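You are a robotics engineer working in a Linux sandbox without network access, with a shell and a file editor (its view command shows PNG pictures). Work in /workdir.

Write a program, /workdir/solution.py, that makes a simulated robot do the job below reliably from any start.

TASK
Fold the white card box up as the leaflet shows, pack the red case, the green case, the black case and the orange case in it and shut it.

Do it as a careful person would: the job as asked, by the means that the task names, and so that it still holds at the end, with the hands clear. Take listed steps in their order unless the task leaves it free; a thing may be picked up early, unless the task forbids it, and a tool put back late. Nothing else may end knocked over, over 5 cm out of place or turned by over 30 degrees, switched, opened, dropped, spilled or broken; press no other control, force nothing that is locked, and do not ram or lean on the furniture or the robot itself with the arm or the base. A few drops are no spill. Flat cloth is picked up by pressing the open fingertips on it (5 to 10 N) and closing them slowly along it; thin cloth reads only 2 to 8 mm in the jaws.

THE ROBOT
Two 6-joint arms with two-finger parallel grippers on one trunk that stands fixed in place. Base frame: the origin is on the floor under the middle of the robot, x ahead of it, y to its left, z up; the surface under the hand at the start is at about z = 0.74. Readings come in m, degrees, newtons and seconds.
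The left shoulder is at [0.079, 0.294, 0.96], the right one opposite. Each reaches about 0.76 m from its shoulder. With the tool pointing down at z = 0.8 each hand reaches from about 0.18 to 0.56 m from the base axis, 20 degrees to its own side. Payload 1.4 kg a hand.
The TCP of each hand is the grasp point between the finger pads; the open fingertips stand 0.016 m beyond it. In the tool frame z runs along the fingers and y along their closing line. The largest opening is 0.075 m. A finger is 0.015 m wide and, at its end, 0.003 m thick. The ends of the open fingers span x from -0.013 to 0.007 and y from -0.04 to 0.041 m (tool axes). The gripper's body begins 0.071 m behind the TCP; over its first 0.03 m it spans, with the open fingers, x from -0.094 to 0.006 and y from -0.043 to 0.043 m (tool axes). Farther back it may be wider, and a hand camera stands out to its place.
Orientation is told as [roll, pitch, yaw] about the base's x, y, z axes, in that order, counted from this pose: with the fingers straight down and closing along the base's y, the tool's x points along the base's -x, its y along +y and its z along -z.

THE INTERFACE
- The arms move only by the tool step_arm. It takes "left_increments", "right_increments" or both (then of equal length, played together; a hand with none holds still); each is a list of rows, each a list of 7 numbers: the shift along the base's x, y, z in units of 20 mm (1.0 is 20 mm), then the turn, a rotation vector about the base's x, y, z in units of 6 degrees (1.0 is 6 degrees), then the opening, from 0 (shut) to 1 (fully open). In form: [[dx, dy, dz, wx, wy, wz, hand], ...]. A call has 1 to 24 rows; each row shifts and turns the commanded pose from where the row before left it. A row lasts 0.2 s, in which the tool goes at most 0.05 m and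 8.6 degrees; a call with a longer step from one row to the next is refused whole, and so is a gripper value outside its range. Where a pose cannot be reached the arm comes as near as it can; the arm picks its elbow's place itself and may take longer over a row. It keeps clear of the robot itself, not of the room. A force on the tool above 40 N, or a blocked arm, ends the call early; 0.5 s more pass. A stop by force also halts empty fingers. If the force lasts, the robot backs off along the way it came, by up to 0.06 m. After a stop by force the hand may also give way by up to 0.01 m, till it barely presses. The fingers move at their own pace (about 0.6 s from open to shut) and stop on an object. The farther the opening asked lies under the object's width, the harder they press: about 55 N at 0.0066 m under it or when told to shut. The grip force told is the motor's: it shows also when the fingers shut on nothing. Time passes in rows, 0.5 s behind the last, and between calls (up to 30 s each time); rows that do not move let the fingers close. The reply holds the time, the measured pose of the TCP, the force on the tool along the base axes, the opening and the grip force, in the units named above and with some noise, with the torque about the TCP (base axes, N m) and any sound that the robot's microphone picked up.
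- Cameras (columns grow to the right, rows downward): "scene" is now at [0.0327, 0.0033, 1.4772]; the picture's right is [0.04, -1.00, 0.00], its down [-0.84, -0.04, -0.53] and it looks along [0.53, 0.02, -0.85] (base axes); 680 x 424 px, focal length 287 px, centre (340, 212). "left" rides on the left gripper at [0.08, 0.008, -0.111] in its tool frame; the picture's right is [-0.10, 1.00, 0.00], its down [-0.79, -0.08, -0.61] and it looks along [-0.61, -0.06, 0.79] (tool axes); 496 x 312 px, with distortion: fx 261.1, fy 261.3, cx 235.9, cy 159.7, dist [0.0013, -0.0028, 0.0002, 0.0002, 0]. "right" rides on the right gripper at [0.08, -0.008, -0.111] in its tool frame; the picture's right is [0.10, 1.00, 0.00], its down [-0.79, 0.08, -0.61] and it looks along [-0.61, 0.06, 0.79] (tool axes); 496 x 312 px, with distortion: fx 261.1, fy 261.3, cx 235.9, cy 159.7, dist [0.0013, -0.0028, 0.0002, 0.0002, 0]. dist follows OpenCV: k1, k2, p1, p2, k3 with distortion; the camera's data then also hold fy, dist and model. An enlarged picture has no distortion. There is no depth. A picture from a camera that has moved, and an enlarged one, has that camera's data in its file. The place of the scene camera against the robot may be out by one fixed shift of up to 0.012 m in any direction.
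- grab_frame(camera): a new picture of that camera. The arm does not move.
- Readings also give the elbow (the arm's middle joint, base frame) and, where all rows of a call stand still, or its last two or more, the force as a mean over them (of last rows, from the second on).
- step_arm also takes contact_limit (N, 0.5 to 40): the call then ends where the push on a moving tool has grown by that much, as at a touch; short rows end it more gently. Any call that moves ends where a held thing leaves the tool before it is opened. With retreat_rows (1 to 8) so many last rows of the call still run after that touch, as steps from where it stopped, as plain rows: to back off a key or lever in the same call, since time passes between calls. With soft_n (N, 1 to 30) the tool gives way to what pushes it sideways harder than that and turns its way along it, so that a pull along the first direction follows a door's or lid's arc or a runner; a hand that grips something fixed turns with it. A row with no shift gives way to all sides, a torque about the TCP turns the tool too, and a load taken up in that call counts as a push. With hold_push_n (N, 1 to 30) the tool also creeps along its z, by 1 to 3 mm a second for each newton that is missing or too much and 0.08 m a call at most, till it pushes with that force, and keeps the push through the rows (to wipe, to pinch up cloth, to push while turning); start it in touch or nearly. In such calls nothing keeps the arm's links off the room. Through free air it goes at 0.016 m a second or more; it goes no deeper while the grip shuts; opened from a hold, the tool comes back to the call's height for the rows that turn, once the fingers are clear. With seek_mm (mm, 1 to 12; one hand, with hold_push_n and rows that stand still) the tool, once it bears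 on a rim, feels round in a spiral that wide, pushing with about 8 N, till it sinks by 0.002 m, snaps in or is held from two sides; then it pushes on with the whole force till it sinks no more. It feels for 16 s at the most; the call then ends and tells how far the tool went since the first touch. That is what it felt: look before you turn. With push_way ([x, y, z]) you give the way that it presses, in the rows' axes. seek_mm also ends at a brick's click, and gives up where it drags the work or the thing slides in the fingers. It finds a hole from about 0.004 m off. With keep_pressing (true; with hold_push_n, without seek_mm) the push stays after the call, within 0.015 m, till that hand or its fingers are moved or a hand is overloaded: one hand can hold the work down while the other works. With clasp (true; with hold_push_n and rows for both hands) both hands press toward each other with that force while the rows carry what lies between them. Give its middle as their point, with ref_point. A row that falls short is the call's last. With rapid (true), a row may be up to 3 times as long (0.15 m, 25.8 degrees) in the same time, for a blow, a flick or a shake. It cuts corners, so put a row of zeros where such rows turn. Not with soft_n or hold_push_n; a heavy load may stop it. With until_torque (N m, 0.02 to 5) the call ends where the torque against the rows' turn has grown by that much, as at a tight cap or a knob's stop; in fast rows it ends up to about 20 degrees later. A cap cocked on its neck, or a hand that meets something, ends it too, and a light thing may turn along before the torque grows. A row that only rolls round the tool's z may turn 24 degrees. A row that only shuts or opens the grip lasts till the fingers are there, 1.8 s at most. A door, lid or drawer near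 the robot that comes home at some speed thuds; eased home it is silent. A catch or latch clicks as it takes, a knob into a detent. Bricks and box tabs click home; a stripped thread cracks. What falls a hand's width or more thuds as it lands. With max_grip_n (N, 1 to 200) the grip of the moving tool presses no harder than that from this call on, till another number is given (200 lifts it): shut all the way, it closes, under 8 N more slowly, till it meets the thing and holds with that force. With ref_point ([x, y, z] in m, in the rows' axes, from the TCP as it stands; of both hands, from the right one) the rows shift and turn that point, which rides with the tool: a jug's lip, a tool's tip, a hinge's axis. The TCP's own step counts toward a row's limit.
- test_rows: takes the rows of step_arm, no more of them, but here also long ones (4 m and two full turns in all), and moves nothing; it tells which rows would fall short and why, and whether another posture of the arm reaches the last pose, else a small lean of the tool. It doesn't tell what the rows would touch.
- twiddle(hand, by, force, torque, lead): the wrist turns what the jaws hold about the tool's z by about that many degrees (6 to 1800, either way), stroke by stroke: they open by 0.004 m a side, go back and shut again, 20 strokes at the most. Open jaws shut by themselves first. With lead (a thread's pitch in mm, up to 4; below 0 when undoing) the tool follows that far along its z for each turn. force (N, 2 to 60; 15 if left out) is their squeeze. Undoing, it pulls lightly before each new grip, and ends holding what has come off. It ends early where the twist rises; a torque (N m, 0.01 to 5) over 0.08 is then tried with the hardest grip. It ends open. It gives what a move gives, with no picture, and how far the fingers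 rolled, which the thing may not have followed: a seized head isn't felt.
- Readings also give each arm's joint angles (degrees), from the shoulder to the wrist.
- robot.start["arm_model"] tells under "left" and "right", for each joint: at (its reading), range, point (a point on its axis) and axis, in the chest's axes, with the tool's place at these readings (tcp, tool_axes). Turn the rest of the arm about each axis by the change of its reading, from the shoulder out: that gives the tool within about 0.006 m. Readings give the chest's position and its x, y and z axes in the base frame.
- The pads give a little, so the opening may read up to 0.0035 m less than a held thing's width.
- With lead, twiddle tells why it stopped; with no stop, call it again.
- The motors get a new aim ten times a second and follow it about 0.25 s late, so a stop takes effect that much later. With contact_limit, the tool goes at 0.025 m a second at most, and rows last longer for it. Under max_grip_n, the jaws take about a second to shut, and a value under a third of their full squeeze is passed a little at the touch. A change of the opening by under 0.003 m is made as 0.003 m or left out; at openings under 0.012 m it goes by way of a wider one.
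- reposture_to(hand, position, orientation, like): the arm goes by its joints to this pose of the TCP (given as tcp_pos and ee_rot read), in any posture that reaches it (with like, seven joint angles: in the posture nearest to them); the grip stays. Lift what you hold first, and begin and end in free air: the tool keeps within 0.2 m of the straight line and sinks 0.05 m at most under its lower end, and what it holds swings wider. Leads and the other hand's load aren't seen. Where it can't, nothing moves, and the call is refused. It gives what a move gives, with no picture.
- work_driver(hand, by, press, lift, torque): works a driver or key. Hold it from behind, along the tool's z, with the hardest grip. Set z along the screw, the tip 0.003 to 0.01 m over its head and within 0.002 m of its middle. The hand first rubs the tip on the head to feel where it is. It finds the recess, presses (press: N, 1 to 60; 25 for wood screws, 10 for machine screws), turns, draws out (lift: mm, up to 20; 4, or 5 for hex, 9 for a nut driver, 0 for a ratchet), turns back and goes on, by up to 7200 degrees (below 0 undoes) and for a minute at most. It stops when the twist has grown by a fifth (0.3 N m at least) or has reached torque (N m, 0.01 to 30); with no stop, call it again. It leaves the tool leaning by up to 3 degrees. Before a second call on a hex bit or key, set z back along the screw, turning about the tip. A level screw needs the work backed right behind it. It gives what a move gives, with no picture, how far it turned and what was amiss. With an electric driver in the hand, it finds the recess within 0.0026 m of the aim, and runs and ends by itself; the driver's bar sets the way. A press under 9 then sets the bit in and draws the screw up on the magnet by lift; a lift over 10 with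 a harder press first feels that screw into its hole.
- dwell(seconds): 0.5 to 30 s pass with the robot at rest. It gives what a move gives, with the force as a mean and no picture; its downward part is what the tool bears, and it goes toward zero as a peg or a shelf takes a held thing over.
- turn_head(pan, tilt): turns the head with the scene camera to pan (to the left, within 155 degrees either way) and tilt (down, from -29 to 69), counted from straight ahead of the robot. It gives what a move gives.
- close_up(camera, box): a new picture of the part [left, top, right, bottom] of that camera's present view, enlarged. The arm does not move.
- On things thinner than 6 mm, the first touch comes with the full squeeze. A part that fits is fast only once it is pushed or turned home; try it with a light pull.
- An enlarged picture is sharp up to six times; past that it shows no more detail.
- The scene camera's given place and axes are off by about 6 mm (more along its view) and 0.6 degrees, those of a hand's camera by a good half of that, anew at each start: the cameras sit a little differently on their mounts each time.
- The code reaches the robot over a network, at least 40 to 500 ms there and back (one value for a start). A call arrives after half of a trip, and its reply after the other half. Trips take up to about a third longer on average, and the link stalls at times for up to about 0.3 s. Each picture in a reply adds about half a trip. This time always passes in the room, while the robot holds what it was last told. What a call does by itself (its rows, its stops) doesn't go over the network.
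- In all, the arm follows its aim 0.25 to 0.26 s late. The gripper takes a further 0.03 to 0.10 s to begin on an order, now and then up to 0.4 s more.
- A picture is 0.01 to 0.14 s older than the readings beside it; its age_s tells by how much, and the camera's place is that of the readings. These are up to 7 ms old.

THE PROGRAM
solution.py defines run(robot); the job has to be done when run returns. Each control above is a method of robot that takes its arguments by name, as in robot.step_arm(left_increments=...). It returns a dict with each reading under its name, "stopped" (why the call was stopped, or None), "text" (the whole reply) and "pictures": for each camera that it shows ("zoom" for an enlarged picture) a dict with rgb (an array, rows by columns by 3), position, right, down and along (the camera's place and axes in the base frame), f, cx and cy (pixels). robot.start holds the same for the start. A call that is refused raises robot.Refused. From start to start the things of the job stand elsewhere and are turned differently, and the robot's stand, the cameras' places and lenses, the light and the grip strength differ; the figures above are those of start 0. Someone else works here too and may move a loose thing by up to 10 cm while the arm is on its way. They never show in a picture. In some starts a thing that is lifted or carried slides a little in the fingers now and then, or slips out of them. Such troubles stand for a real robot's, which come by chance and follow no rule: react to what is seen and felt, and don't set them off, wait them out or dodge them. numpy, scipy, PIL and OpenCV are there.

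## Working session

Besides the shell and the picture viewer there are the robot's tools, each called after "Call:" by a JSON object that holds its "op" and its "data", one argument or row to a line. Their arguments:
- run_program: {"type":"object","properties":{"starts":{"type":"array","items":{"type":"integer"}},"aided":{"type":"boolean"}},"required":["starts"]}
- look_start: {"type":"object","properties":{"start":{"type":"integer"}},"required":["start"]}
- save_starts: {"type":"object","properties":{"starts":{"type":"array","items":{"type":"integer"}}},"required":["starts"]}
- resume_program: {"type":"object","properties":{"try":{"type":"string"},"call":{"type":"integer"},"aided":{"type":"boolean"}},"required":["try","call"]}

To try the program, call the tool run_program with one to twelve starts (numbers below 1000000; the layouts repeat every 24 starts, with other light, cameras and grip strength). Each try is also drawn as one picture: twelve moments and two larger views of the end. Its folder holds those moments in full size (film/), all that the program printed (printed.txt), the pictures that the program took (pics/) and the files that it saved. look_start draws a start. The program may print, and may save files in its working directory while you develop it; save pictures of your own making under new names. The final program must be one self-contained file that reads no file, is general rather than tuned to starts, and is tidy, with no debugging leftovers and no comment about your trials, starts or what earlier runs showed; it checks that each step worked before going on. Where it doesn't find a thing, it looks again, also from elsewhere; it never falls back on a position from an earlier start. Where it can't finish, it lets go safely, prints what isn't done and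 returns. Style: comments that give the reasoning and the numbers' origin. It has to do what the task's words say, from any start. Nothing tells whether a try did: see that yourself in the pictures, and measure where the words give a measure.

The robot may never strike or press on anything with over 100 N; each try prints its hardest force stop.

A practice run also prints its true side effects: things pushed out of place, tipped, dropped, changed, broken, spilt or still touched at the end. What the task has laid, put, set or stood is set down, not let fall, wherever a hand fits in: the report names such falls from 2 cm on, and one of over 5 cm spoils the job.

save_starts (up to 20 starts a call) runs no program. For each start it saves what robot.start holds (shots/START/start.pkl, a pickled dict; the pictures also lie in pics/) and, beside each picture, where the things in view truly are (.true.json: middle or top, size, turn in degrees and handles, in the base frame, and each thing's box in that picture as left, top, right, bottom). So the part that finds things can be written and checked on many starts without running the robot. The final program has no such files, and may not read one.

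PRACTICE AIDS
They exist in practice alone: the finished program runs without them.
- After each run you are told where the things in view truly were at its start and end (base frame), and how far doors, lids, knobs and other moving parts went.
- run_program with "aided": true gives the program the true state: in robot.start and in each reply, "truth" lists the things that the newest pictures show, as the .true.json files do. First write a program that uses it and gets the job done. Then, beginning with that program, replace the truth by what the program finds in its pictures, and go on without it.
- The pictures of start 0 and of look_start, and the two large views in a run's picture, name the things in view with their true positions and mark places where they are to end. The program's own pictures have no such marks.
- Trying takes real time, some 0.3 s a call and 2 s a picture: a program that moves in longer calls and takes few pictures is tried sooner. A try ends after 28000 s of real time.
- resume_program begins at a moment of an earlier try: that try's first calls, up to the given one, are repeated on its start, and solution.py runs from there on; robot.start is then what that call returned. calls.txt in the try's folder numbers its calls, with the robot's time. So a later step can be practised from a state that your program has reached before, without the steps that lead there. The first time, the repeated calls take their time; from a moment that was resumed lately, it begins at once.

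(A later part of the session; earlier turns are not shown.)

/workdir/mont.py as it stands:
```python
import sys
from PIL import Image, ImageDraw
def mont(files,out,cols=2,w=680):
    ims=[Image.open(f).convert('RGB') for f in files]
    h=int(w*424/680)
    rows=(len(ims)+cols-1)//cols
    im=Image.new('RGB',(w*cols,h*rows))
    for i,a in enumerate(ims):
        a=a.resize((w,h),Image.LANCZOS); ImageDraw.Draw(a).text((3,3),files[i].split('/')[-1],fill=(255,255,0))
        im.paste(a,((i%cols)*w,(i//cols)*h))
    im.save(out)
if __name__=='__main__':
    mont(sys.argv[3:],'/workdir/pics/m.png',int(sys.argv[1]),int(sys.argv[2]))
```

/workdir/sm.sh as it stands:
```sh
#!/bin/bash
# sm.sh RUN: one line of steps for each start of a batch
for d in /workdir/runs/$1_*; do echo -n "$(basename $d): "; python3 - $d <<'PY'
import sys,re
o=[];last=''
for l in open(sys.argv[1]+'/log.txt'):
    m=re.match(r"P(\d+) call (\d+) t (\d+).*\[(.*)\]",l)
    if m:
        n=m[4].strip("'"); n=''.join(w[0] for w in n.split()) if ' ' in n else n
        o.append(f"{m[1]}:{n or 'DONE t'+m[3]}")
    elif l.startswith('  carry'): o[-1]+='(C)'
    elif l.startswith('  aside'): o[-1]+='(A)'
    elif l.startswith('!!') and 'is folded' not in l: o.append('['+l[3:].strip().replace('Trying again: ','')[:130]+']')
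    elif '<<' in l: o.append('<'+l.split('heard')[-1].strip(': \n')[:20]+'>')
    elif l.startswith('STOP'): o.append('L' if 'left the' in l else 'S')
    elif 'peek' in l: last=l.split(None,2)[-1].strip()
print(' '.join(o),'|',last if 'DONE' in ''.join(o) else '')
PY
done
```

Call:
{"op": "run_program", "data": {
  "starts": [76,62,72,73,75,77,78,79],
  "aided": true
}}

```text
start 76: the program ran to its end; ended at 1112 s after 780 calls; force stops 1, the hardest at 40 N; side effects: none; picture: runs/131_start76/film.png
truly, at the start (base frame, m): white card box middle [0.44, -0.077, 0.741], turned -63.0 degrees; red case middle [0.349, 0.073, 0.749], turned -159.0 degrees; white card box inside top [0.442, -0.077, 0.743], turned -63.0 degrees; green case middle [0.417, 0.125, 0.749], turned 104.0 degrees; black case middle [0.444, -0.27, 0.749], turned 17.0 degrees; orange case middle [0.523, -0.335, 0.749], turned -118.0 degrees; white card box left side middle [0.391, 0.019, 0.741], turned to 0.0 degrees (shut 90.0, open 0.0); white card box left front ear middle [0.315, -0.02, 0.741], turned to -0.0 degrees (shut 90.0, open 0.0); white card box left back ear middle [0.465, 0.056, 0.741], turned to 0.0 degrees (shut 90.0, open 0.0); white card box front wall middle [0.366, -0.115, 0.741], turned to -0.0 degrees (shut 90.0, open 0.0); white card box left lid wing middle [0.542, 0.084, 0.741], turned to 0.0 degrees (shut 90.0, open 0.0); pressure plate middle [0.375, -0.55, 0.744], turned -90.0 degrees; stout brass core middle [0.39, -0.44, 0.751], turned -90.0 degrees; white card box wall top middle [0.344, -0.127, 0.741], turned to -0.0 degrees (shut 90.0, open 0.0); white card box back wall middle [0.515, -0.04, 0.741], turned to -0.0 degrees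 (shut 90.0, open 0.0); white card box inner wall middle [0.322, -0.138, 0.741], turned to 0.0 degrees (shut 90.0, open 0.0)
truly, at the end (base frame, m): white card box middle [0.43, 0.018, 0.741], turned -1.0 degrees; red case middle [0.398, 0.044, 0.752], turned 179.0 degrees; white card box inside top [0.43, 0.019, 0.743], turned -1.0 degrees; green case middle [0.458, 0.042, 0.752], turned 89.0 degrees; slim brass core middle [0.39, -0.38, 0.751], turned -90.0 degrees; stout brass core middle [0.39, -0.44, 0.751], turned -90.0 degrees; pressure plate middle [0.375, -0.55, 0.744], turned -90.0 degrees; yellow mould half middle [0.48, -0.41, 0.748], turned -90.0 degrees; mould clamp middle [0.51, -0.55, 0.776], turned -90.0 degrees; brass sprue bush middle [0.57, -0.41, 0.762], turned -90.0 degrees; thumb nut middle [0.39, -0.665, 0.747], turned -90.0 degrees; bush block middle [0.57, -0.41, 0.75], turned -90.0 degrees; white card box left back ear middle [0.368, 0.077, 0.763], turned to 89.3 degrees (shut 90.0, open 0.0); white card box back wall middle [0.43, 0.08, 0.763], turned to 87.3 degrees (shut 90.0, open 0.0); thumb nut middle [0.39, -0.73, 0.747], turned -90.0 degrees; white card box left front ear middle [0.369, -0.04, 0.763], turned to 89.5 degrees (shut 90.0, open 0.0)
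truly, parts that move: white card box left side turns from 90 (shut) to 0 (open) degrees: 0 at the start, 0 to 104.4 on the way, 89.7 at the end; white card box left front ear turns from 90 (shut) to 0 (open) degrees: -0 at the start, -0 to 134.2 on the way, 89.5 at the end; white card box left back ear turns from 90 (shut) to 0 (open) degrees: 0 at the start, 0 to 172 on the way, 89.3 at the end; white card box front wall turns from 90 (shut) to 0 (open) degrees: -0 at the start, -0 to 90.9 on the way, 89.3 at the end; white card box left lid wing turns from 90 (shut) to 0 (open) degrees: 0 at the start, 0 to 172 on the way, 90.6 at the end; white card box wall top turns from 90 (shut) to 0 (open) degrees: -0 at the start, -0 to 97.6 on the way, 93.8 at the end; white card box back wall turns from 90 (shut) to 0 (open) degrees: -0 at the start, -0.7 to 90.6 on the way, 87.3 at the end; white card box inner wall turns from 90 (shut) to 0 (open) degrees: 0 at the start, 0 to 108.7 on the way, 85.3 at the end
Trying again: a move was cut short: stopped in row 3 (right hand): the force on the tool passed its limit at 40 N (the readings are from after the stop); the commanded pose is now the measured one
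The box is folded, packed and shut.

start 62: the program ran to its end; ended at 1170 s after 782 calls; force stops 0; side effects: none; picture: runs/131_start62/film.png
truly, at the start (base frame, m): white card box middle [0.404, 0.157, 0.741], turned 114.0 degrees; red case middle [0.339, 0.374, 0.749], turned 70.0 degrees; white card box inside top [0.403, 0.156, 0.743], turned 114.0 degrees; green case middle [0.487, 0.369, 0.749], turned 7.0 degrees; black case middle [0.381, -0.07, 0.749], turned -28.0 degrees; orange case middle [0.301, -0.119, 0.749], turned -68.0 degrees; white card box right back ear middle [0.285, 0.221, 0.741], turned to 0.0 degrees (shut 90.0, open 0.0); white card box right side middle [0.36, 0.255, 0.741], turned to 0.0 degrees (shut 90.0, open 0.0); white card box right lid wing middle [0.215, 0.178, 0.741], turned to 0.0 degrees (shut 90.0, open 0.0); white card box left lid wing middle [0.295, 0.0, 0.741], turned to 0.0 degrees (shut 90.0, open 0.0); white card box right front ear middle [0.438, 0.29, 0.741], turned to -0.0 degrees (shut 90.0, open 0.0); white card box back wall middle [0.329, 0.122, 0.741], turned to -0.0 degrees (shut 90.0, open 0.0); white card box left back ear middle [0.374, 0.024, 0.741], turned to 0.0 degrees (shut 90.0, open 0.0); white card box lid flap middle [0.19, 0.06, 0.741], turned to 0.0 degrees (shut 90.0, open 0.0); white card box lid middle [0.257, 0.09, 0.741], turned to -0.0 degrees (shut 90.0, open 0.0); white card box front wall middle [0.48, 0.191, 0.741], turned to -0.0 degrees (shut 90.0, open 0.0)
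truly, at the end (base frame, m): white card box middle [0.359, 0.022, 0.741], turned 0.0 degrees; red case middle [0.33, 0.053, 0.752], turned 0.0 degrees; white card box inside top [0.359, 0.024, 0.743], turned 0.0 degrees; green case middle [0.389, 0.052, 0.752], turned 0.0 degrees; stout brass core middle [0.29, -0.34, 0.751], turned -90.0 degrees; pressure plate middle [0.275, -0.45, 0.744], turned -90.0 degrees; slim brass core middle [0.29, -0.28, 0.751], turned -90.0 degrees; yellow mould half middle [0.38, -0.31, 0.748], turned -90.0 degrees; mould clamp middle [0.41, -0.45, 0.776], turned -90.0 degrees; thumb nut middle [0.29, -0.565, 0.747], turned -90.0 degrees; brass sprue bush middle [0.47, -0.31, 0.762], turned -90.0 degrees; bush block middle [0.47, -0.31, 0.75], turned -90.0 degrees; pink mould half middle [0.38, -0.595, 0.748], turned -90.0 degrees; thumb nut middle [0.29, -0.63, 0.747], turned -90.0 degrees; white card box left back ear middle [0.297, 0.081, 0.763], turned to 89.3 degrees (shut 90.0, open 0.0); white card box back wall middle [0.359, 0.085, 0.763], turned to 87.3 degrees (shut 90.0, open 0.0)
truly, parts that move: white card box right back ear turns from 90 (shut) to 0 (open) degrees: 0 at the start, -0.4 to 172 on the way, 89.4 at the end; white card box right side turns from 90 (shut) to 0 (open) degrees: 0 at the start, 0 to 134.4 on the way, 89.7 at the end; white card box right lid wing turns from 90 (shut) to 0 (open) degrees: 0 at the start, 0 to 172 on the way, 90.3 at the end; white card box left lid wing turns from 90 (shut) to 0 (open) degrees: 0 at the start, 0 to 172 on the way, 90.6 at the end; white card box right front ear turns from 90 (shut) to 0 (open) degrees: -0 at the start, -0.4 to 154.4 on the way, 89.5 at the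 end; white card box back wall turns from 90 (shut) to 0 (open) degrees: -0 at the start, -0.5 to 90.6 on the way, 87.3 at the end; white card box left back ear turns from 90 (shut) to 0 (open) degrees: 0 at the start, -0.1 to 172 on the way, 89.3 at the end; white card box lid flap turns from 90 (shut) to 0 (open) degrees: 0 at the start, 0 to 110.1 on the way, 83.4 at the end
Trying again: the finger slipped off the left wing
The box is folded, packed and shut.

start 72: the program ran to its end; ended at 1126 s after 786 calls; force stops 0; side effects: none; picture: runs/131_start72/film.png
truly, at the start (base frame, m): white card box middle [0.471, 0.06, 0.741], turned 78.0 degrees; red case middle [0.391, 0.29, 0.749], turned 112.0 degrees; white card box inside top [0.469, 0.061, 0.743], turned 78.0 degrees; green case middle [0.471, 0.317, 0.749], turned -115.0 degrees; black case middle [0.466, -0.195, 0.749], turned -148.0 degrees; orange case middle [0.369, -0.135, 0.749], turned -36.0 degrees; pressure plate middle [0.325, -0.45, 0.744], turned -90.0 degrees; stout brass core middle [0.34, -0.34, 0.751], turned -90.0 degrees; thumb nut middle [0.34, -0.565, 0.747], turned -90.0 degrees; slim brass core middle [0.34, -0.28, 0.751], turned -90.0 degrees; mould clamp middle [0.46, -0.45, 0.776], turned -90.0 degrees; yellow mould half middle [0.43, -0.31, 0.748], turned -90.0 degrees; thumb nut middle [0.34, -0.63, 0.747], turned -90.0 degrees; pink mould half middle [0.43, -0.595, 0.748], turned -90.0 degrees; brass sprue bush middle [0.52, -0.31, 0.762], turned -90.0 degrees; bush block middle [0.52, -0.31, 0.75], turned -90.0 degrees
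truly, at the end (base frame, m): white card box middle [0.372, 0.024, 0.741], turned 1.0 degrees; red case middle [0.402, 0.052, 0.752], turned 91.0 degrees; white card box inside top [0.372, 0.026, 0.743], turned 1.0 degrees; green case middle [0.341, 0.051, 0.752], turned 180.0 degrees; black case middle [0.403, 0.005, 0.752], turned -179.0 degrees; stout brass core middle [0.34, -0.34, 0.751], turned -90.0 degrees; pressure plate middle [0.325, -0.45, 0.744], turned -90.0 degrees; slim brass core middle [0.34, -0.28, 0.751], turned -90.0 degrees; thumb nut middle [0.34, -0.565, 0.747], turned -90.0 degrees; yellow mould half middle [0.43, -0.31, 0.748], turned -90.0 degrees; mould clamp middle [0.46, -0.45, 0.776], turned -90.0 degrees; thumb nut middle [0.34, -0.63, 0.747], turned -90.0 degrees; brass sprue bush middle [0.52, -0.31, 0.762], turned -90.0 degrees; pink mould half middle [0.43, -0.595, 0.748], turned -90.0 degrees; bush block middle [0.52, -0.31, 0.75], turned -90.0 degrees; white card box left back ear middle [0.308, 0.081, 0.763], turned to 89.3 degrees (shut 90.0, open 0.0)
truly, parts that move: white card box right lid wing turns from 90 (shut) to 0 (open) degrees: 0 at the start, 0 to 172 on the way, 92.1 at the end; white card box back wall turns from 90 (shut) to 0 (open) degrees: -0 at the start, -0.8 to 90.6 on the way, 87.3 at the end; white card box right back ear turns from 90 (shut) to 0 (open) degrees: 0 at the start, -0.1 to 172 on the way, 89.3 at the end; white card box lid turns from 90 (shut) to 0 (open) degrees: -0 at the start, -0 to 96 on the way, 96 at the end; white card box right side turns from 90 (shut) to 0 (open) degrees: 0 at the start, 0 to 134.1 on the way, 89.7 at the end; white card box lid flap turns from 90 (shut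) to 0 (open) degrees: 0 at the start, 0 to 107 on the way, 83.4 at the end; white card box left back ear turns from 90 (shut) to 0 (open) degrees: 0 at the start, -0.4 to 172 on the way, 89.3 at the end; white card box left lid wing turns from 90 (shut) to 0 (open) degrees: 0 at the start, 0 to 172 on the way, 89.3 at the end
Trying again: the finger slipped off the left side
The box is folded, packed and shut.

start 73: the program ran to its end; ended at 1378 s after 783 calls; force stops 0; side effects: none; picture: runs/131_start73/film.png
truly, at the start (base frame, m): white card box middle [0.43, 0.041, 0.741], turned -80.0 degrees; red case middle [0.338, 0.214, 0.749], turned 14.0 degrees; white card box inside top [0.432, 0.041, 0.743], turned -80.0 degrees; green case middle [0.409, 0.305, 0.749], turned -96.0 degrees; black case middle [0.335, -0.193, 0.749], turned -61.0 degrees; orange case middle [0.5, -0.164, 0.749], turned 130.0 degrees; white card box inner wall middle [0.3, 0.017, 0.741], turned to 0.0 degrees (shut 90.0, open 0.0); white card box wall top middle [0.324, 0.021, 0.741], turned to -0.0 degrees (shut 90.0, open 0.0); white card box right front ear middle [0.366, -0.081, 0.741], turned to -0.0 degrees (shut 90.0, open 0.0); white card box left side middle [0.411, 0.147, 0.741], turned to 0.0 degrees (shut 90.0, open 0.0); white card box front wall middle [0.348, 0.026, 0.741], turned to -0.0 degrees (shut 90.0, open 0.0); white card box left front ear middle [0.327, 0.132, 0.741], turned to -0.0 degrees (shut 90.0, open 0.0); white card box left back ear middle [0.492, 0.162, 0.741], turned to 0.0 degrees (shut 90.0, open 0.0); white card box right side middle [0.45, -0.066, 0.741], turned to 0.0 degrees (shut 90.0, open 0.0);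 white card box left lid wing middle [0.574, 0.167, 0.741], turned to 0.0 degrees (shut 90.0, open 0.0); white card box back wall middle [0.512, 0.056, 0.741], turned to -0.0 degrees (shut 90.0, open 0.0)
truly, at the end (base frame, m): white card box middle [0.423, 0.023, 0.741], turned 0.0 degrees; red case middle [0.391, 0.053, 0.752], turned 0.0 degrees; white card box inside top [0.423, 0.025, 0.743], turned 0.0 degrees; green case middle [0.452, 0.053, 0.752], turned -90.0 degrees; pressure plate middle [0.375, -0.45, 0.744], turned -90.0 degrees; stout brass core middle [0.39, -0.34, 0.751], turned -90.0 degrees; slim brass core middle [0.39, -0.28, 0.751], turned -90.0 degrees; thumb nut middle [0.39, -0.565, 0.747], turned -90.0 degrees; yellow mould half middle [0.48, -0.31, 0.748], turned -90.0 degrees; mould clamp middle [0.51, -0.45, 0.776], turned -90.0 degrees; thumb nut middle [0.39, -0.63, 0.747], turned -90.0 degrees; pink mould half middle [0.48, -0.595, 0.748], turned -90.0 degrees; brass sprue bush middle [0.57, -0.31, 0.762], turned -90.0 degrees; bush block middle [0.57, -0.31, 0.75], turned -90.0 degrees; white card box left back ear middle [0.361, 0.081, 0.763], turned to 89.3 degrees (shut 90.0, open 0.0); white card box back wall middle [0.423, 0.086, 0.763], turned to 87.3 degrees (shut 90.0, open 0.0)
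truly, parts that move: white card box inner wall turns from 90 (shut) to 0 (open) degrees: 0 at the start, 0 to 108.8 on the way, 85.3 at the end; white card box wall top turns from 90 (shut) to 0 (open) degrees: -0 at the start, -0 to 97.6 on the way, 93.8 at the end; white card box right front ear turns from 90 (shut) to 0 (open) degrees: -0 at the start, -0 to 136.7 on the way, 89.5 at the end; white card box left side turns from 90 (shut) to 0 (open) degrees: 0 at the start, 0 to 131 on the way, 89.7 at the end; white card box front wall turns from 90 (shut) to 0 (open) degrees: -0 at the start, -0 to 90.9 on the way, 89.3 at the end; white card box left front ear turns from 90 (shut) to 0 (open) degrees: -0 at the start, -0 to 136 on the way, 89.5 at the end; white card box left back ear turns from 90 (shut) to 0 (open) degrees: 0 at the start, 0 to 172 on the way, 89.3 at the end; white card box right side turns from 90 (shut) to 0 (open) degrees: 0 at the start, 0 to 133.6 on the way, 89.7 at the end
The box is folded, packed and shut.

start 75: the program ran to its end; ended at 1542 s after 845 calls; force stops 0; side effects: none; picture: runs/131_start75/film.png
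truly, at the start (base frame, m): white card box middle [0.461, -0.013, 0.741], turned -110.0 degrees; red case middle [0.374, 0.185, 0.749], turned 82.0 degrees; white card box inside top [0.463, -0.014, 0.743], turned -110.0 degrees; green case middle [0.584, 0.141, 0.749], turned 146.0 degrees; black case middle [0.373, -0.266, 0.749], turned -115.0 degrees; orange case middle [0.32, -0.186, 0.749], turned 106.0 degrees; white card box right front ear middle [0.344, -0.086, 0.741], turned to -0.0 degrees (shut 90.0, open 0.0); white card box left front ear middle [0.417, 0.117, 0.741], turned to -0.0 degrees (shut 90.0, open 0.0); white card box right side middle [0.424, -0.115, 0.741], turned to 0.0 degrees (shut 90.0, open 0.0); white card box inner wall middle [0.336, 0.032, 0.741], turned to 0.0 degrees (shut 90.0, open 0.0); white card box wall top middle [0.359, 0.024, 0.741], turned to -0.0 degrees (shut 90.0, open 0.0); white card box front wall middle [0.383, 0.015, 0.741], turned to -0.0 degrees (shut 90.0, open 0.0); white card box left side middle [0.498, 0.089, 0.741], turned to 0.0 degrees (shut 90.0, open 0.0); white card box right back ear middle [0.502, -0.143, 0.741], turned to 0.0 degrees (shut 90.0, open 0.0); white card box left back ear middle [0.575, 0.06, 0.741], turned to 0.0 degrees (shut 90.0, open 0.0); slim brass core middle [0.34, -0.38, 0.751], turned -90.0 degrees
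truly, at the end (base frame, m): white card box middle [0.377, 0.02, 0.741], turned 0.0 degrees; red case middle [0.346, 0.05, 0.752], turned 90.0 degrees; white card box inside top [0.377, 0.021, 0.743], turned 0.0 degrees; green case middle [0.406, 0.049, 0.752], turned -180.0 degrees; slim brass core middle [0.34, -0.38, 0.751], turned -90.0 degrees; stout brass core middle [0.34, -0.44, 0.751], turned -90.0 degrees; yellow mould half middle [0.43, -0.41, 0.748], turned -90.0 degrees; pressure plate middle [0.325, -0.55, 0.744], turned -90.0 degrees; brass sprue bush middle [0.52, -0.41, 0.762], turned -90.0 degrees; mould clamp middle [0.46, -0.55, 0.776], turned -90.0 degrees; bush block middle [0.52, -0.41, 0.75], turned -90.0 degrees; thumb nut middle [0.34, -0.665, 0.747], turned -90.0 degrees; white card box left back ear middle [0.315, 0.078, 0.763], turned to 89.3 degrees (shut 90.0, open 0.0); white card box back wall middle [0.377, 0.082, 0.763], turned to 87.3 degrees (shut 90.0, open 0.0); pink mould half middle [0.43, -0.695, 0.748], turned -90.0 degrees; white card box right back ear middle [0.44, 0.078, 0.763], turned to 89.3 degrees (shut 90.0, open 0.0)
truly, parts that move: white card box right front ear turns from 90 (shut) to 0 (open) degrees: -0 at the start, -0 to 141.8 on the way, 89.5 at the end; white card box left front ear turns from 90 (shut) to 0 (open) degrees: -0 at the start, -1.4 to 145.8 on the way, 89.5 at the end; white card box right side turns from 90 (shut) to 0 (open) degrees: 0 at the start, 0 to 133.7 on the way, 89.6 at the end; white card box inner wall turns from 90 (shut) to 0 (open) degrees: 0 at the start, 0 to 108.8 on the way, 84.3 at the end; white card box wall top turns from 90 (shut) to 0 (open) degrees: -0 at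 the start, -0 to 97.6 on the way, 94.8 at the end; white card box front wall turns from 90 (shut) to 0 (open) degrees: -0 at the start, -0 to 93.8 on the way, 89.4 at the end; white card box left side turns from 90 (shut) to 0 (open) degrees: 0 at the start, 0 to 135 on the way, 89.8 at the end; white card box right back ear turns from 90 (shut) to 0 (open) degrees: 0 at the start, 0 to 172 on the way, 89.3 at the end
Trying again: the finger slipped off the left wing
The box is folded, packed and shut.

start 77: the program ran to its end; ended at 1141 s after 768 calls; force stops 0; side effects: none; picture: runs/131_start77/film.png
truly, at the start (base frame, m): white card box middle [0.405, 0.007, 0.741], turned -101.0 degrees; red case middle [0.381, 0.198, 0.749], turned -165.0 degrees; white card box inside top [0.407, 0.006, 0.743], turned -101.0 degrees; green case middle [0.512, 0.246, 0.749], turned -146.0 degrees; black case middle [0.454, -0.258, 0.749], turned -124.0 degrees; orange case middle [0.418, -0.162, 0.749], turned 21.0 degrees; white card box left front ear middle [0.341, 0.128, 0.741], turned to -0.0 degrees (shut 90.0, open 0.0); white card box right front ear middle [0.302, -0.084, 0.741], turned to -0.0 degrees (shut 90.0, open 0.0); white card box right side middle [0.385, -0.1, 0.741], turned to 0.0 degrees (shut 90.0, open 0.0); white card box inner wall middle [0.275, 0.031, 0.741], turned to 0.0 degrees (shut 90.0, open 0.0); white card box wall top middle [0.299, 0.026, 0.741], turned to -0.0 degrees (shut 90.0, open 0.0); white card box front wall middle [0.323, 0.022, 0.741], turned to -0.0 degrees (shut 90.0, open 0.0); white card box left side middle [0.425, 0.113, 0.741], turned to 0.0 degrees (shut 90.0, open 0.0);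 white card box right back ear middle [0.467, -0.115, 0.741], turned to 0.0 degrees (shut 90.0, open 0.0); slim brass core middle [0.34, -0.33, 0.751], turned -90.0 degrees; white card box left back ear middle [0.506, 0.098, 0.741], turned to 0.0 degrees (shut 90.0, open 0.0)
truly, at the end (base frame, m): white card box middle [0.38, 0.011, 0.741], turned -2.0 degrees; red case middle [0.411, 0.038, 0.752], turned 178.0 degrees; white card box inside top [0.38, 0.013, 0.743], turned -2.0 degrees; green case middle [0.354, 0.042, 0.752], turned 178.0 degrees; stout brass core middle [0.34, -0.39, 0.751], turned -90.0 degrees; slim brass core middle [0.34, -0.33, 0.751], turned -90.0 degrees; pressure plate middle [0.325, -0.5, 0.744], turned -90.0 degrees; yellow mould half middle [0.43, -0.36, 0.748], turned -90.0 degrees; mould clamp middle [0.46, -0.5, 0.776], turned -90.0 degrees; thumb nut middle [0.34, -0.615, 0.747], turned -90.0 degrees; brass sprue bush middle [0.52, -0.36, 0.762], turned -90.0 degrees; bush block middle [0.52, -0.36, 0.75], turned -90.0 degrees; thumb nut middle [0.34, -0.68, 0.747], turned -90.0 degrees; pink mould half middle [0.43, -0.645, 0.748], turned -90.0 degrees; white card box left back ear middle [0.32, 0.072, 0.763], turned to 89.3 degrees (shut 90.0, open 0.0); white card box back wall middle [0.382, 0.074, 0.763], turned to 87.3 degrees (shut 90.0, open 0.0)
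truly, parts that move: white card box left front ear turns from 90 (shut) to 0 (open) degrees: -0 at the start, -0.8 to 144.4 on the way, 90.6 at the end; white card box right front ear turns from 90 (shut) to 0 (open) degrees: -0 at the start, -0.5 to 142.9 on the way, 89.5 at the end; white card box right side turns from 90 (shut) to 0 (open) degrees: 0 at the start, 0 to 134.4 on the way, 89.7 at the end; white card box inner wall turns from 90 (shut) to 0 (open) degrees: 0 at the start, 0 to 109 on the way, 85.5 at the end; white card box wall top turns from 90 (shut) to 0 (open) degrees: -0 at the start, -0 to 96.1 on the way, 93.7 at the end; white card box front wall turns from 90 (shut) to 0 (open) degrees: -0 at the start, -0.1 to 90.6 on the way, 89.3 at the end; white card box left side turns from 90 (shut) to 0 (open) degrees: 0 at the start, 0 to 134.6 on the way, 89.7 at the end; white card box right back ear turns from 90 (shut) to 0 (open) degrees: 0 at the start, -0.4 to 172 on the way, 89.3 at the end
Trying again: a move was cut short: stopped in row 8 (left hand): the held thing left the tool; the commanded pose is now the measured one
The box is folded, packed and shut.

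start 78: the program ran to its end; ended at 1098 s after 760 calls; force stops 0; side effects: none; picture: runs/131_start78/film.png
truly, at the start (base frame, m): white card box middle [0.385, 0.009, 0.741], turned -116.0 degrees; red case middle [0.24, 0.2, 0.749], turned -63.0 degrees; white card box inside top [0.387, 0.009, 0.743], turned -116.0 degrees; green case middle [0.502, 0.263, 0.749], turned 145.0 degrees; black case middle [0.341, -0.274, 0.749], turned 121.0 degrees; orange case middle [0.313, -0.19, 0.749], turned 151.0 degrees; white card box right side middle [0.339, -0.088, 0.741], turned to 0.0 degrees (shut 90.0, open 0.0); white card box right front ear middle [0.262, -0.051, 0.741], turned to -0.0 degrees (shut 90.0, open 0.0); white card box right back ear middle [0.413, -0.123, 0.741], turned to 0.0 degrees (shut 90.0, open 0.0); white card box inner wall middle [0.266, 0.067, 0.741], turned to 0.0 degrees (shut 90.0, open 0.0); white card box front wall middle [0.31, 0.045, 0.741], turned to -0.0 degrees (shut 90.0, open 0.0); white card box wall top middle [0.288, 0.056, 0.741], turned to -0.0 degrees (shut 90.0, open 0.0); white card box right lid wing middle [0.491, -0.149, 0.741], turned to 0.0 degrees (shut 90.0, open 0.0); white card box back wall middle [0.461, -0.026, 0.741], turned to -0.0 degrees (shut 90.0, open 0.0); slim brass core middle [0.29, -0.33, 0.751], turned -90.0 degrees; white card box left front ear middle [0.355, 0.144, 0.741], turned to -0.0 degrees (shut 90.0, open 0.0)
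truly, at the end (base frame, m): white card box middle [0.366, 0.014, 0.741], turned -2.0 degrees; red case middle [0.334, 0.043, 0.752], turned -92.0 degrees; white card box inside top [0.366, 0.016, 0.743], turned -2.0 degrees; green case middle [0.394, 0.039, 0.752], turned 88.0 degrees; stout brass core middle [0.29, -0.39, 0.751], turned -90.0 degrees; slim brass core middle [0.29, -0.33, 0.751], turned -90.0 degrees; pressure plate middle [0.275, -0.5, 0.744], turned -90.0 degrees; yellow mould half middle [0.38, -0.36, 0.748], turned -90.0 degrees; mould clamp middle [0.41, -0.5, 0.776], turned -90.0 degrees; brass sprue bush middle [0.47, -0.36, 0.762], turned -90.0 degrees; bush block middle [0.47, -0.36, 0.75], turned -90.0 degrees; thumb nut middle [0.29, -0.615, 0.747], turned -90.0 degrees; pink mould half middle [0.38, -0.645, 0.748], turned -90.0 degrees; thumb nut middle [0.29, -0.68, 0.747], turned -90.0 degrees; white card box left back ear middle [0.305, 0.074, 0.763], turned to 89.3 degrees (shut 90.0, open 0.0); white card box back wall middle [0.367, 0.077, 0.763], turned to 87.3 degrees (shut 90.0, open 0.0)
truly, parts that move: white card box right side turns from 90 (shut) to 0 (open) degrees: 0 at the start, 0 to 134.5 on the way, 89.5 at the end; white card box right front ear turns from 90 (shut) to 0 (open) degrees: -0 at the start, -0.6 to 141.1 on the way, 89.5 at the end; white card box right back ear turns from 90 (shut) to 0 (open) degrees: 0 at the start, -0.6 to 172 on the way, 89.3 at the end; white card box inner wall turns from 90 (shut) to 0 (open) degrees: 0 at the start, 0 to 109.2 on the way, 85.5 at the end; white card box front wall turns from 90 (shut) to 0 (open) degrees: -0 at the start, -2.2 to 90.6 on the way, 89.3 at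 the end; white card box wall top turns from 90 (shut) to 0 (open) degrees: -0 at the start, -0 to 97.9 on the way, 93.5 at the end; white card box right lid wing turns from 90 (shut) to 0 (open) degrees: 0 at the start, 0 to 172 on the way, 92.3 at the end; white card box back wall turns from 90 (shut) to 0 (open) degrees: -0 at the start, -0.2 to 90.6 on the way, 87.3 at the end
The box is folded, packed and shut.

start 79: the program ran to its end; ended at 1107 s after 714 calls; force stops 0; side effects: none; picture: runs/131_start79/film.png
truly, at the start (base frame, m): white card box middle [0.456, -0.019, 0.741], turned -58.0 degrees; red case middle [0.42, 0.233, 0.749], turned -92.0 degrees; white card box inside top [0.458, -0.019, 0.743], turned -58.0 degrees; green case middle [0.505, 0.239, 0.749], turned 131.0 degrees; black case middle [0.48, -0.301, 0.749], turned -161.0 degrees; orange case middle [0.283, -0.281, 0.749], turned 86.0 degrees; white card box left front ear middle [0.327, 0.028, 0.741], turned to -0.0 degrees (shut 90.0, open 0.0); white card box left side middle [0.399, 0.073, 0.741], turned to 0.0 degrees (shut 90.0, open 0.0); white card box left back ear middle [0.47, 0.116, 0.741], turned to 0.0 degrees (shut 90.0, open 0.0); white card box front wall middle [0.385, -0.063, 0.741], turned to -0.0 degrees (shut 90.0, open 0.0); white card box wall top middle [0.364, -0.076, 0.741], turned to -0.0 degrees (shut 90.0, open 0.0); white card box inner wall middle [0.343, -0.089, 0.741], turned to 0.0 degrees (shut 90.0, open 0.0); white card box back wall middle [0.527, 0.024, 0.741], turned to -0.0 degrees (shut 90.0, open 0.0); white card box left lid wing middle [0.544, 0.15, 0.741], turned to 0.0 degrees (shut 90.0, open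 0.0); white card box right front ear middle [0.44, -0.156, 0.741], turned to -0.0 degrees (shut 90.0, open 0.0); white card box lid middle [0.593, 0.065, 0.741], turned to -0.0 degrees (shut 90.0, open 0.0)
truly, at the end (base frame, m): white card box middle [0.378, 0.019, 0.741], turned -1.0 degrees; red case middle [0.409, 0.047, 0.752], turned -92.0 degrees; white card box inside top [0.378, 0.021, 0.743], turned -1.0 degrees; green case middle [0.351, 0.047, 0.752], turned 89.0 degrees; slim brass core middle [0.34, -0.38, 0.751], turned -90.0 degrees; stout brass core middle [0.34, -0.44, 0.751], turned -90.0 degrees; yellow mould half middle [0.43, -0.41, 0.748], turned -90.0 degrees; pressure plate middle [0.325, -0.55, 0.744], turned -90.0 degrees; brass sprue bush middle [0.52, -0.41, 0.762], turned -90.0 degrees; mould clamp middle [0.46, -0.55, 0.776], turned -90.0 degrees; bush block middle [0.52, -0.41, 0.75], turned -90.0 degrees; thumb nut middle [0.34, -0.665, 0.747], turned -90.0 degrees; white card box left back ear middle [0.317, 0.079, 0.763], turned to 89.4 degrees (shut 90.0, open 0.0); white card box back wall middle [0.38, 0.082, 0.763], turned to 87.3 degrees (shut 90.0, open 0.0); pink mould half middle [0.43, -0.695, 0.748], turned -90.0 degrees; white card box right back ear middle [0.442, 0.076, 0.763], turned to 89.4 degrees (shut 90.0, open 0.0)
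truly, parts that move: white card box left front ear turns from 90 (shut) to 0 (open) degrees: -0 at the start, -0.1 to 134.9 on the way, 89.5 at the end; white card box left side turns from 90 (shut) to 0 (open) degrees: 0 at the start, 0 to 132.9 on the way, 89.7 at the end; white card box left back ear turns from 90 (shut) to 0 (open) degrees: 0 at the start, -0.1 to 172 on the way, 89.4 at the end; white card box front wall turns from 90 (shut) to 0 (open) degrees: -0 at the start, -0 to 90.6 on the way, 89.3 at the end; white card box wall top turns from 90 (shut) to 0 (open) degrees: -0 at the start, -0 to 95.9 on the way, 93 at the end; white card box inner wall turns from 90 (shut) to 0 (open) degrees: 0 at the start, 0 to 109.7 on the way, 86 at the end; white card box back wall turns from 90 (shut) to 0 (open) degrees: -0 at the start, -0.8 to 90.6 on the way, 87.3 at the end; white card box left lid wing turns from 90 (shut) to 0 (open) degrees: 0 at the start, 0 to 172 on the way, 91.8 at the end
The box is folded, packed and shut.
```

```bash
cd /workdir && ./sm.sh 131 | cut -c1-260
```

```text
131_start62: 1:ls 2:rs(A) 3:rs(A) 4:rs(C) 5:rs 6:lfe 7:rfe 8:lbe 9:rbe 10:wt(C) 11:wt 12:fw S <click, click> 13:rw 14:lw [the finger slipped off the left wing] 15:lw 16:lw 17:flap 18:red 19:green 20:black 21:orange 22:lid 23:DONE t1170 | fw=89 wt=94 iw=85 bw=8
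131_start72: 1:ls [the finger slipped off the left side] 2:ls 3:rs(A) 4:rs(C) 5:rs 6:lfe 7:rfe 8:lbe 9:rbe 10:wt(A) 11:wt(A) 12:wt(C) 13:wt 14:fw <click, click> 15:rw 16:lw 17:flap 18:red 19:green 20:black 21:orange 22:lid 23:DONE t1126 | fw=89 wt=93 iw=86 bw=
131_start73: 1:ls 2:rs(A) 3:rs(C) 4:rs 5:lfe 6:rfe 7:lbe 8:rbe 9:wt(A) 10:wt(A) 11:wt(C) 12:wt 13:fw <click, click> 14:rw 15:lw 16:flap 17:red 18:green 19:black 20:orange 21:lid 22:DONE t1377 | fw=89 wt=94 iw=85 bw=87 lid=96 flap=84 lfe=90 lbe=89 rfe=90 rbe=89
131_start75: 1:ls 2:rs(A) 3:rs(C) 4:rs 5:lfe 6:rfe 7:lbe 8:rbe 9:wt(A) 10:wt(A) 11:wt(C) 12:wt 13:fw <click, click> 14:rw 15:lw 16:lw [the finger slipped off the left wing] S S S S S 17:lw 18:flap 19:red 20:green 21:black 22:orange 23:lid 24:DONE t1540 | fw=89
131_start76: 1:ls(A) 2:ls S [a move was cut short: stopped in row 3 (right hand): the force on the tool passed its limit at 40 N (the readings are from after t] 3:ls 4:rs(A) 5:rs(C) 6:rs 7:lfe 8:rfe 9:lbe 10:rbe 11:wt(C) 12:wt 13:fw <click, click> 14:rw 15:lw 
131_start77: 1:ls 2:rs 3:lfe 4:rfe 5:lbe 6:rbe(A) 7:rbe 8:wt(A) 9:wt(A) 10:wt(C) 11:wt 12:fw <click, click> 13:rw 14:lw 15:flap 16:red 17:green L [a move was cut short: stopped in row 8 (left hand): the held thing left the tool; the commanded pose is now the m
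131_start78: 1:ls 2:rs(C) 3:rs 4:lfe 5:lfe 6:rfe(A) 7:rfe 8:lbe 9:rbe 10:wt(A) 11:wt(A) 12:wt(C) 13:wt 14:fw <click, click> 15:rw 16:lw 17:flap 18:red 19:green 20:black 21:orange 22:lid 23:DONE t1098 | fw=89 wt=94 iw=86 bw=87 lid=96 flap=83 lfe=90 lbe=89 rfe=9
131_start79: 1:ls 2:rs(C) 3:rs 4:lfe 5:rfe 6:lbe 7:rbe 8:wt(A) 9:wt(A) 10:wt(C) 11:wt 12:fw <click, click> 13:rw 14:lw 15:flap 16:red 17:green 18:black 19:orange 20:lid 21:DONE t1107 | fw=89 wt=93 iw=86 bw=87 lid=96 flap=83 lfe=90 lbe=89 rfe=90 rbe=89
```

```bash
cd /workdir && awk '/^P2 /,/^P3 /' runs/131_start76/log.txt | cut -c1-200 | tail -22; python3 mont.py 3 520 runs/131_start76/q0[1-3].png
```

```text
P2 call 89 t 100 cpu 10: ['left side'] 0
  plan 0.0286 left {'flip': -1, 'lean': 0}
  check 0.12
STOP stopped in row 3 (right hand): the force on the tool passed its limit at 40 N (the readings are from after the stop); the commanded pose is now the me
   near [(5, 4, 100), (5, 7, 105), (5, 5, 105)] [array([ -3., 120.,   3.]), array([ -2., -26.,  11.])]
!! Trying again: a move was cut short: stopped in row 3 (right hand): the force on the tool passed its limit at 40 N (the readings are from after the stop); the commanded pose is now the measured one
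   realigned left [-5.  1. -0.] [ 0.65 -0.28  0.1  -0.2   0.55  0.49]
   realigned right [-6.  0. -0.] [ 0.24  0.03  0.44 -0.58  0.57 -0.08]
 s4 (0.4396, -0.0806, 27.0) [-1.4 -1.6 -0. ] [0.1  0.05] ls=5
    share 0.94
    fit red  (0.3455, 0.3837, -0.7) 0.1
P3 call 114 t 139 cpu 13: ['left side'] 1
```

View /workdir/pics/m.png

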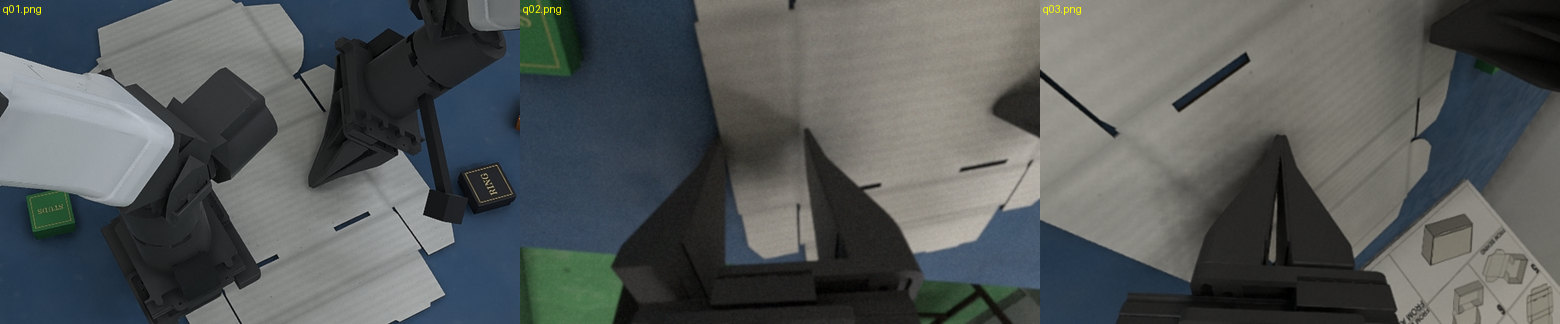

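```bash
cd /workdir && awk '/^P15 /,/^P18 /' runs/131_start75/log.txt | grep -v "near\|share\|fit " | sed 's/ gap .*//; s/  */ /g' | cut -c1-150 | awk 'NR%2==1 || !/miss/' | head -70; echo; awk '/^P14 /,/^P17 /' runs/131_start62/log.txt | grep -v "near\|share\|fit " | sed 's/ gap .*//; s/  */ /g' | cut -c1-150 | awk 'NR%3==1 || !/miss/' | head -50
```

```text
P15 call 521 t 961 cpu 48: ['left wing'] 0
 plan 0.0254 left {'flip': 1, 'lean': 0}
 check 0.0
 lw l [40. 8.] miss [-1. -0. 1.] sh 0.0 -0.5 push [-13.6 0.5]
 lw l [39. 6.] miss [-0. 0. -0.] sh 0.0 -0.1 push [-13.6 1.1]
 lw l [38. 11.] miss [-1. 1. 0.] sh 0.0 -0.1 push [-13.6 -1. ]
 lw l [32. 6.] miss [-1. -0. 1.] sh 2.7 -0.1 push [-5.4 -0.2]
 lw l [29. 13.] miss [-1. -0. 1.] sh 2.7 -0.1 push [-5.1 0.3]
 lw l [26. 19.] miss [-0. 0. 0.] sh 2.7 -0.1 push [-3.8 -0.2]
 lw l [-11. 33.] miss [-34. 5. 14.] sh 2.7 -0.1 push [-3.5 0.1]
 lw l [-29. 16.] miss [-9. -0. 4.] sh 2.7 -0.1 push [-0.9 -0.1]
 lw l [-27. 2.] miss [-5. -7. -2.] sh 2.7 -0.1 push [-2.9 -8.8]
 s17 (0.3787, 0.0272, 89.6) [ 0.7 1.2 -0.4] [0. 0.] fw=90 wt=90 iw=90 ls=90 lfe=90 lbe=93 lw=14 rs=90 rfe=90 rbe=93 rw=97
P16 call 568 t 1049 cpu 50: ['left wing'] 1
 plan 0.0252 left {'flip': 1, 'lean': 0}
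 check 0.0
 lw l [11. 15.] miss [-28. 2. 11.] sh 0.0 -0.3 push [-13.6 0.4]
!! Trying again: the finger slipped off the left wing
STOP right hand out of reach, approached as far as the arm can: row 7 (row 7: the arm would meet the other arm; short by 0.004 m and 1.0 degrees)
STOP right hand out of reach, approached as far as the arm can: row 1 (row 1: the arm would meet the other arm; short by 0.028 m and 4.0 degrees)
STOP right hand out of reach, approached as far as the arm can: row 1 (row 1: the arm would meet the other arm; short by 0.037 m and 5.0 degrees)
STOP right hand out of reach, approached as far as the arm can: row 1 (row 1: the arm would meet the other arm; short by 0.046 m and 5.0 degrees)
 left hand would fall short: row 1 (row 1: the arm would meet the other arm; short by 0.023 m and 6.0 degrees; another posture of the arm reaches the 
 left hand would fall short: row 1 (row 1: the arm would meet the other arm; short by 0.023 m and 6.0 degrees; another posture of the arm reaches the 
 left hand would fall short: row 1 (row 1: the arm would meet the other arm; short by 0.023 m and 6.0 degrees; another posture of the arm reaches the 
 left hand would fall short: row 1 (row 1: the arm would meet the other arm; short by 0.023 m and 6.0 degrees; another posture of the arm reaches the 
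 left hand would fall short: row 1 (row 1: the arm would meet the other arm; short by 0.023 m and 6.0 degrees; another posture of the arm reaches the 
 left hand would fall short: row 1 (row 1: the arm would meet the other arm; short by 0.023 m and 6.0 degrees; another posture of the arm reaches the 
 left hand would fall short: row 1 (row 1: the arm would meet the other arm; short by 0.023 m and 6.0 degrees; another posture of the arm reaches the 
 left hand would fall short: row 1 (row 1: the arm would meet the other arm; short by 0.023 m and 6.0 degrees; another posture of the arm reaches the 
STOP right hand out of reach, approached as far as the arm can: row 6 (row 6: the arm would meet the other arm; short by 0.014 m and 0.0 degrees)
 realigned left [-0. 0. 1.] [ 0.02 0.07 0.13 -0.03 0.08 0.12]
 s18 (0.3788, 0.0271, 89.6) [ 1.1 1.4 -0.2] [0. 0.] fw=90 wt=90 iw=90/96 lfe=90 lbe=93 lw=23 rfe=90 rbe=93 rw=96
 realigned right [-3. -1. -1.] [ 0.04 -0.47 0.34 0.26 0.14 -0.07]
P17 call 629 t 1142 cpu 55: ['left wing'] 2
 plan 0.0242 left {'flip': 1, 'lean': -12}
 check 0.0
 lw l [12. 7.] miss [-17. -3. 3.] sh -6.0 0.0 push [-4. -1.5]
 lw l [12. 18.] miss [ 1. -4. -2.] sh -6.0 0.0 push [-3. -0.5]
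 lw l [10. 20.] miss [ 2. -4. -3.] sh -6.0 0.0 push [-4. -0.4]
 lw l [ 7. 21.] miss [-1. -4. -2.] sh -6.0 0.0 push [-4.7 -0. ]
 lw l [ 1. 21.] miss [ 1. -4. -4.] sh -6.0 0.0 push [-5. -1.3]
 lw l [-10. 20.] miss [-2. -4. -2.] sh -6.0 0.0 push [-5.1 -2.5]
 lw l [-21. 11.] miss [-2. -4. -2.] sh -6.0 0.0 push [-3.1 -3.8]
 s19 (0.3788, 0.0268, 89.4) [ 0.8 1.8 -0.6] [0. 0.] fw=90 wt=90 iw=90 ls=90 lfe=90 lbe=93 lw=97 rs=90 rfe=90 rbe=93 rw=98
P18 call 661 t 1204 cpu 57: ['flap'] 0

P14 call 495 t 727 cpu 37: ['left wing'] 0
 plan 0.0185 left {'flip': -1, 'lean': 12}
 check 0.0
 lw l [36. 7.] miss [-13. 2. 5.] sh 0.0 0.7 push [-13.4 1.4]
!! Trying again: the finger slipped off the left wing
 s16 (0.3579, 0.0255, 90.8) [ 0.9 0.5 -0.2] [0. 0.] fw=90 wt=90 iw=90 ls=90 lfe=90 lbe=89 lw=3/0 rs=90 rfe=90 rbe=89 rw=92
P15 call 525 t 783 cpu 39: ['left wing'] 1
 left hand would fall short: row 20, 21 (row 20: the arm would meet the robot's body; short by 0.014 m and 1.0 degrees; another posture of the arm rea
 left hand would fall short: row 20, 21 (row 20: the arm would meet the robot's body; short by 0.014 m and 1.0 degrees; another posture of the arm rea
 plan 0.0175 left {'flip': 1, 'lean': 0}
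 check 0.0
 lw l [33. 13.] miss [-20. 1. 5.] sh 0.0 0.9 push [-13.6 -1.3]
 lw l [31. 9.] miss [-0. -3. 1.] sh -0.1 0.9 push [-5. -0.4]
 lw l [25. 18.] miss [ 0. -2. 0.] sh -0.1 0.9 push [-3.9 0.2]
 lw l [24. 20.] miss [ 6. -3. -2.] sh -0.1 0.9 push [-4.8 0.5]
 lw l [23. 22.] miss [ 5. -4. 0.] sh -0.1 0.9 push [-6.8 0.9]
 lw l [10. 25.] miss [-8. -2. 4.] sh -0.1 0.9 push [-9.6 1.4]
 s17 (0.3595, 0.0250, 90.3) [0.5 1. 0.3] [0. 0.] fw=90 wt=90 iw=90 ls=90 lfe=90 lbe=89 lw=51 rs=90 rfe=90 rbe=89 rw=93
P16 call 574 t 859 cpu 41: ['left wing'] 2
 plan 0.0214 left {'flip': -1, 'lean': 12}
 check 0.0
 lw l [ 5. 21.] miss [-3. -1. -1.] sh 0.0 0.0 push [-1.9 -0.5]
 lw l [-6. 21.] miss [ 2. -2. -2.] sh 0.0 0.0 push [-3.9 -2.1]
 lw l [-15. 14.] miss [ 2. -2. -2.] sh 0.0 0.0 push [-3.6 -3.6]
 lw l [-18. 5.] miss [ 4. -1. -0.] sh 0.0 0.0 push [-2.9 -8.8]
 s18 (0.3595, 0.0248, 90.1) [0.5 0.8 0.1] [0. 0.] fw=90 wt=90 iw=90 ls=90 lfe=90 lbe=89 lw=94 rs=90 rfe=90 rbe=89 rw=94
P17 call 604 t 908 cpu 43: ['flap'] 0
```

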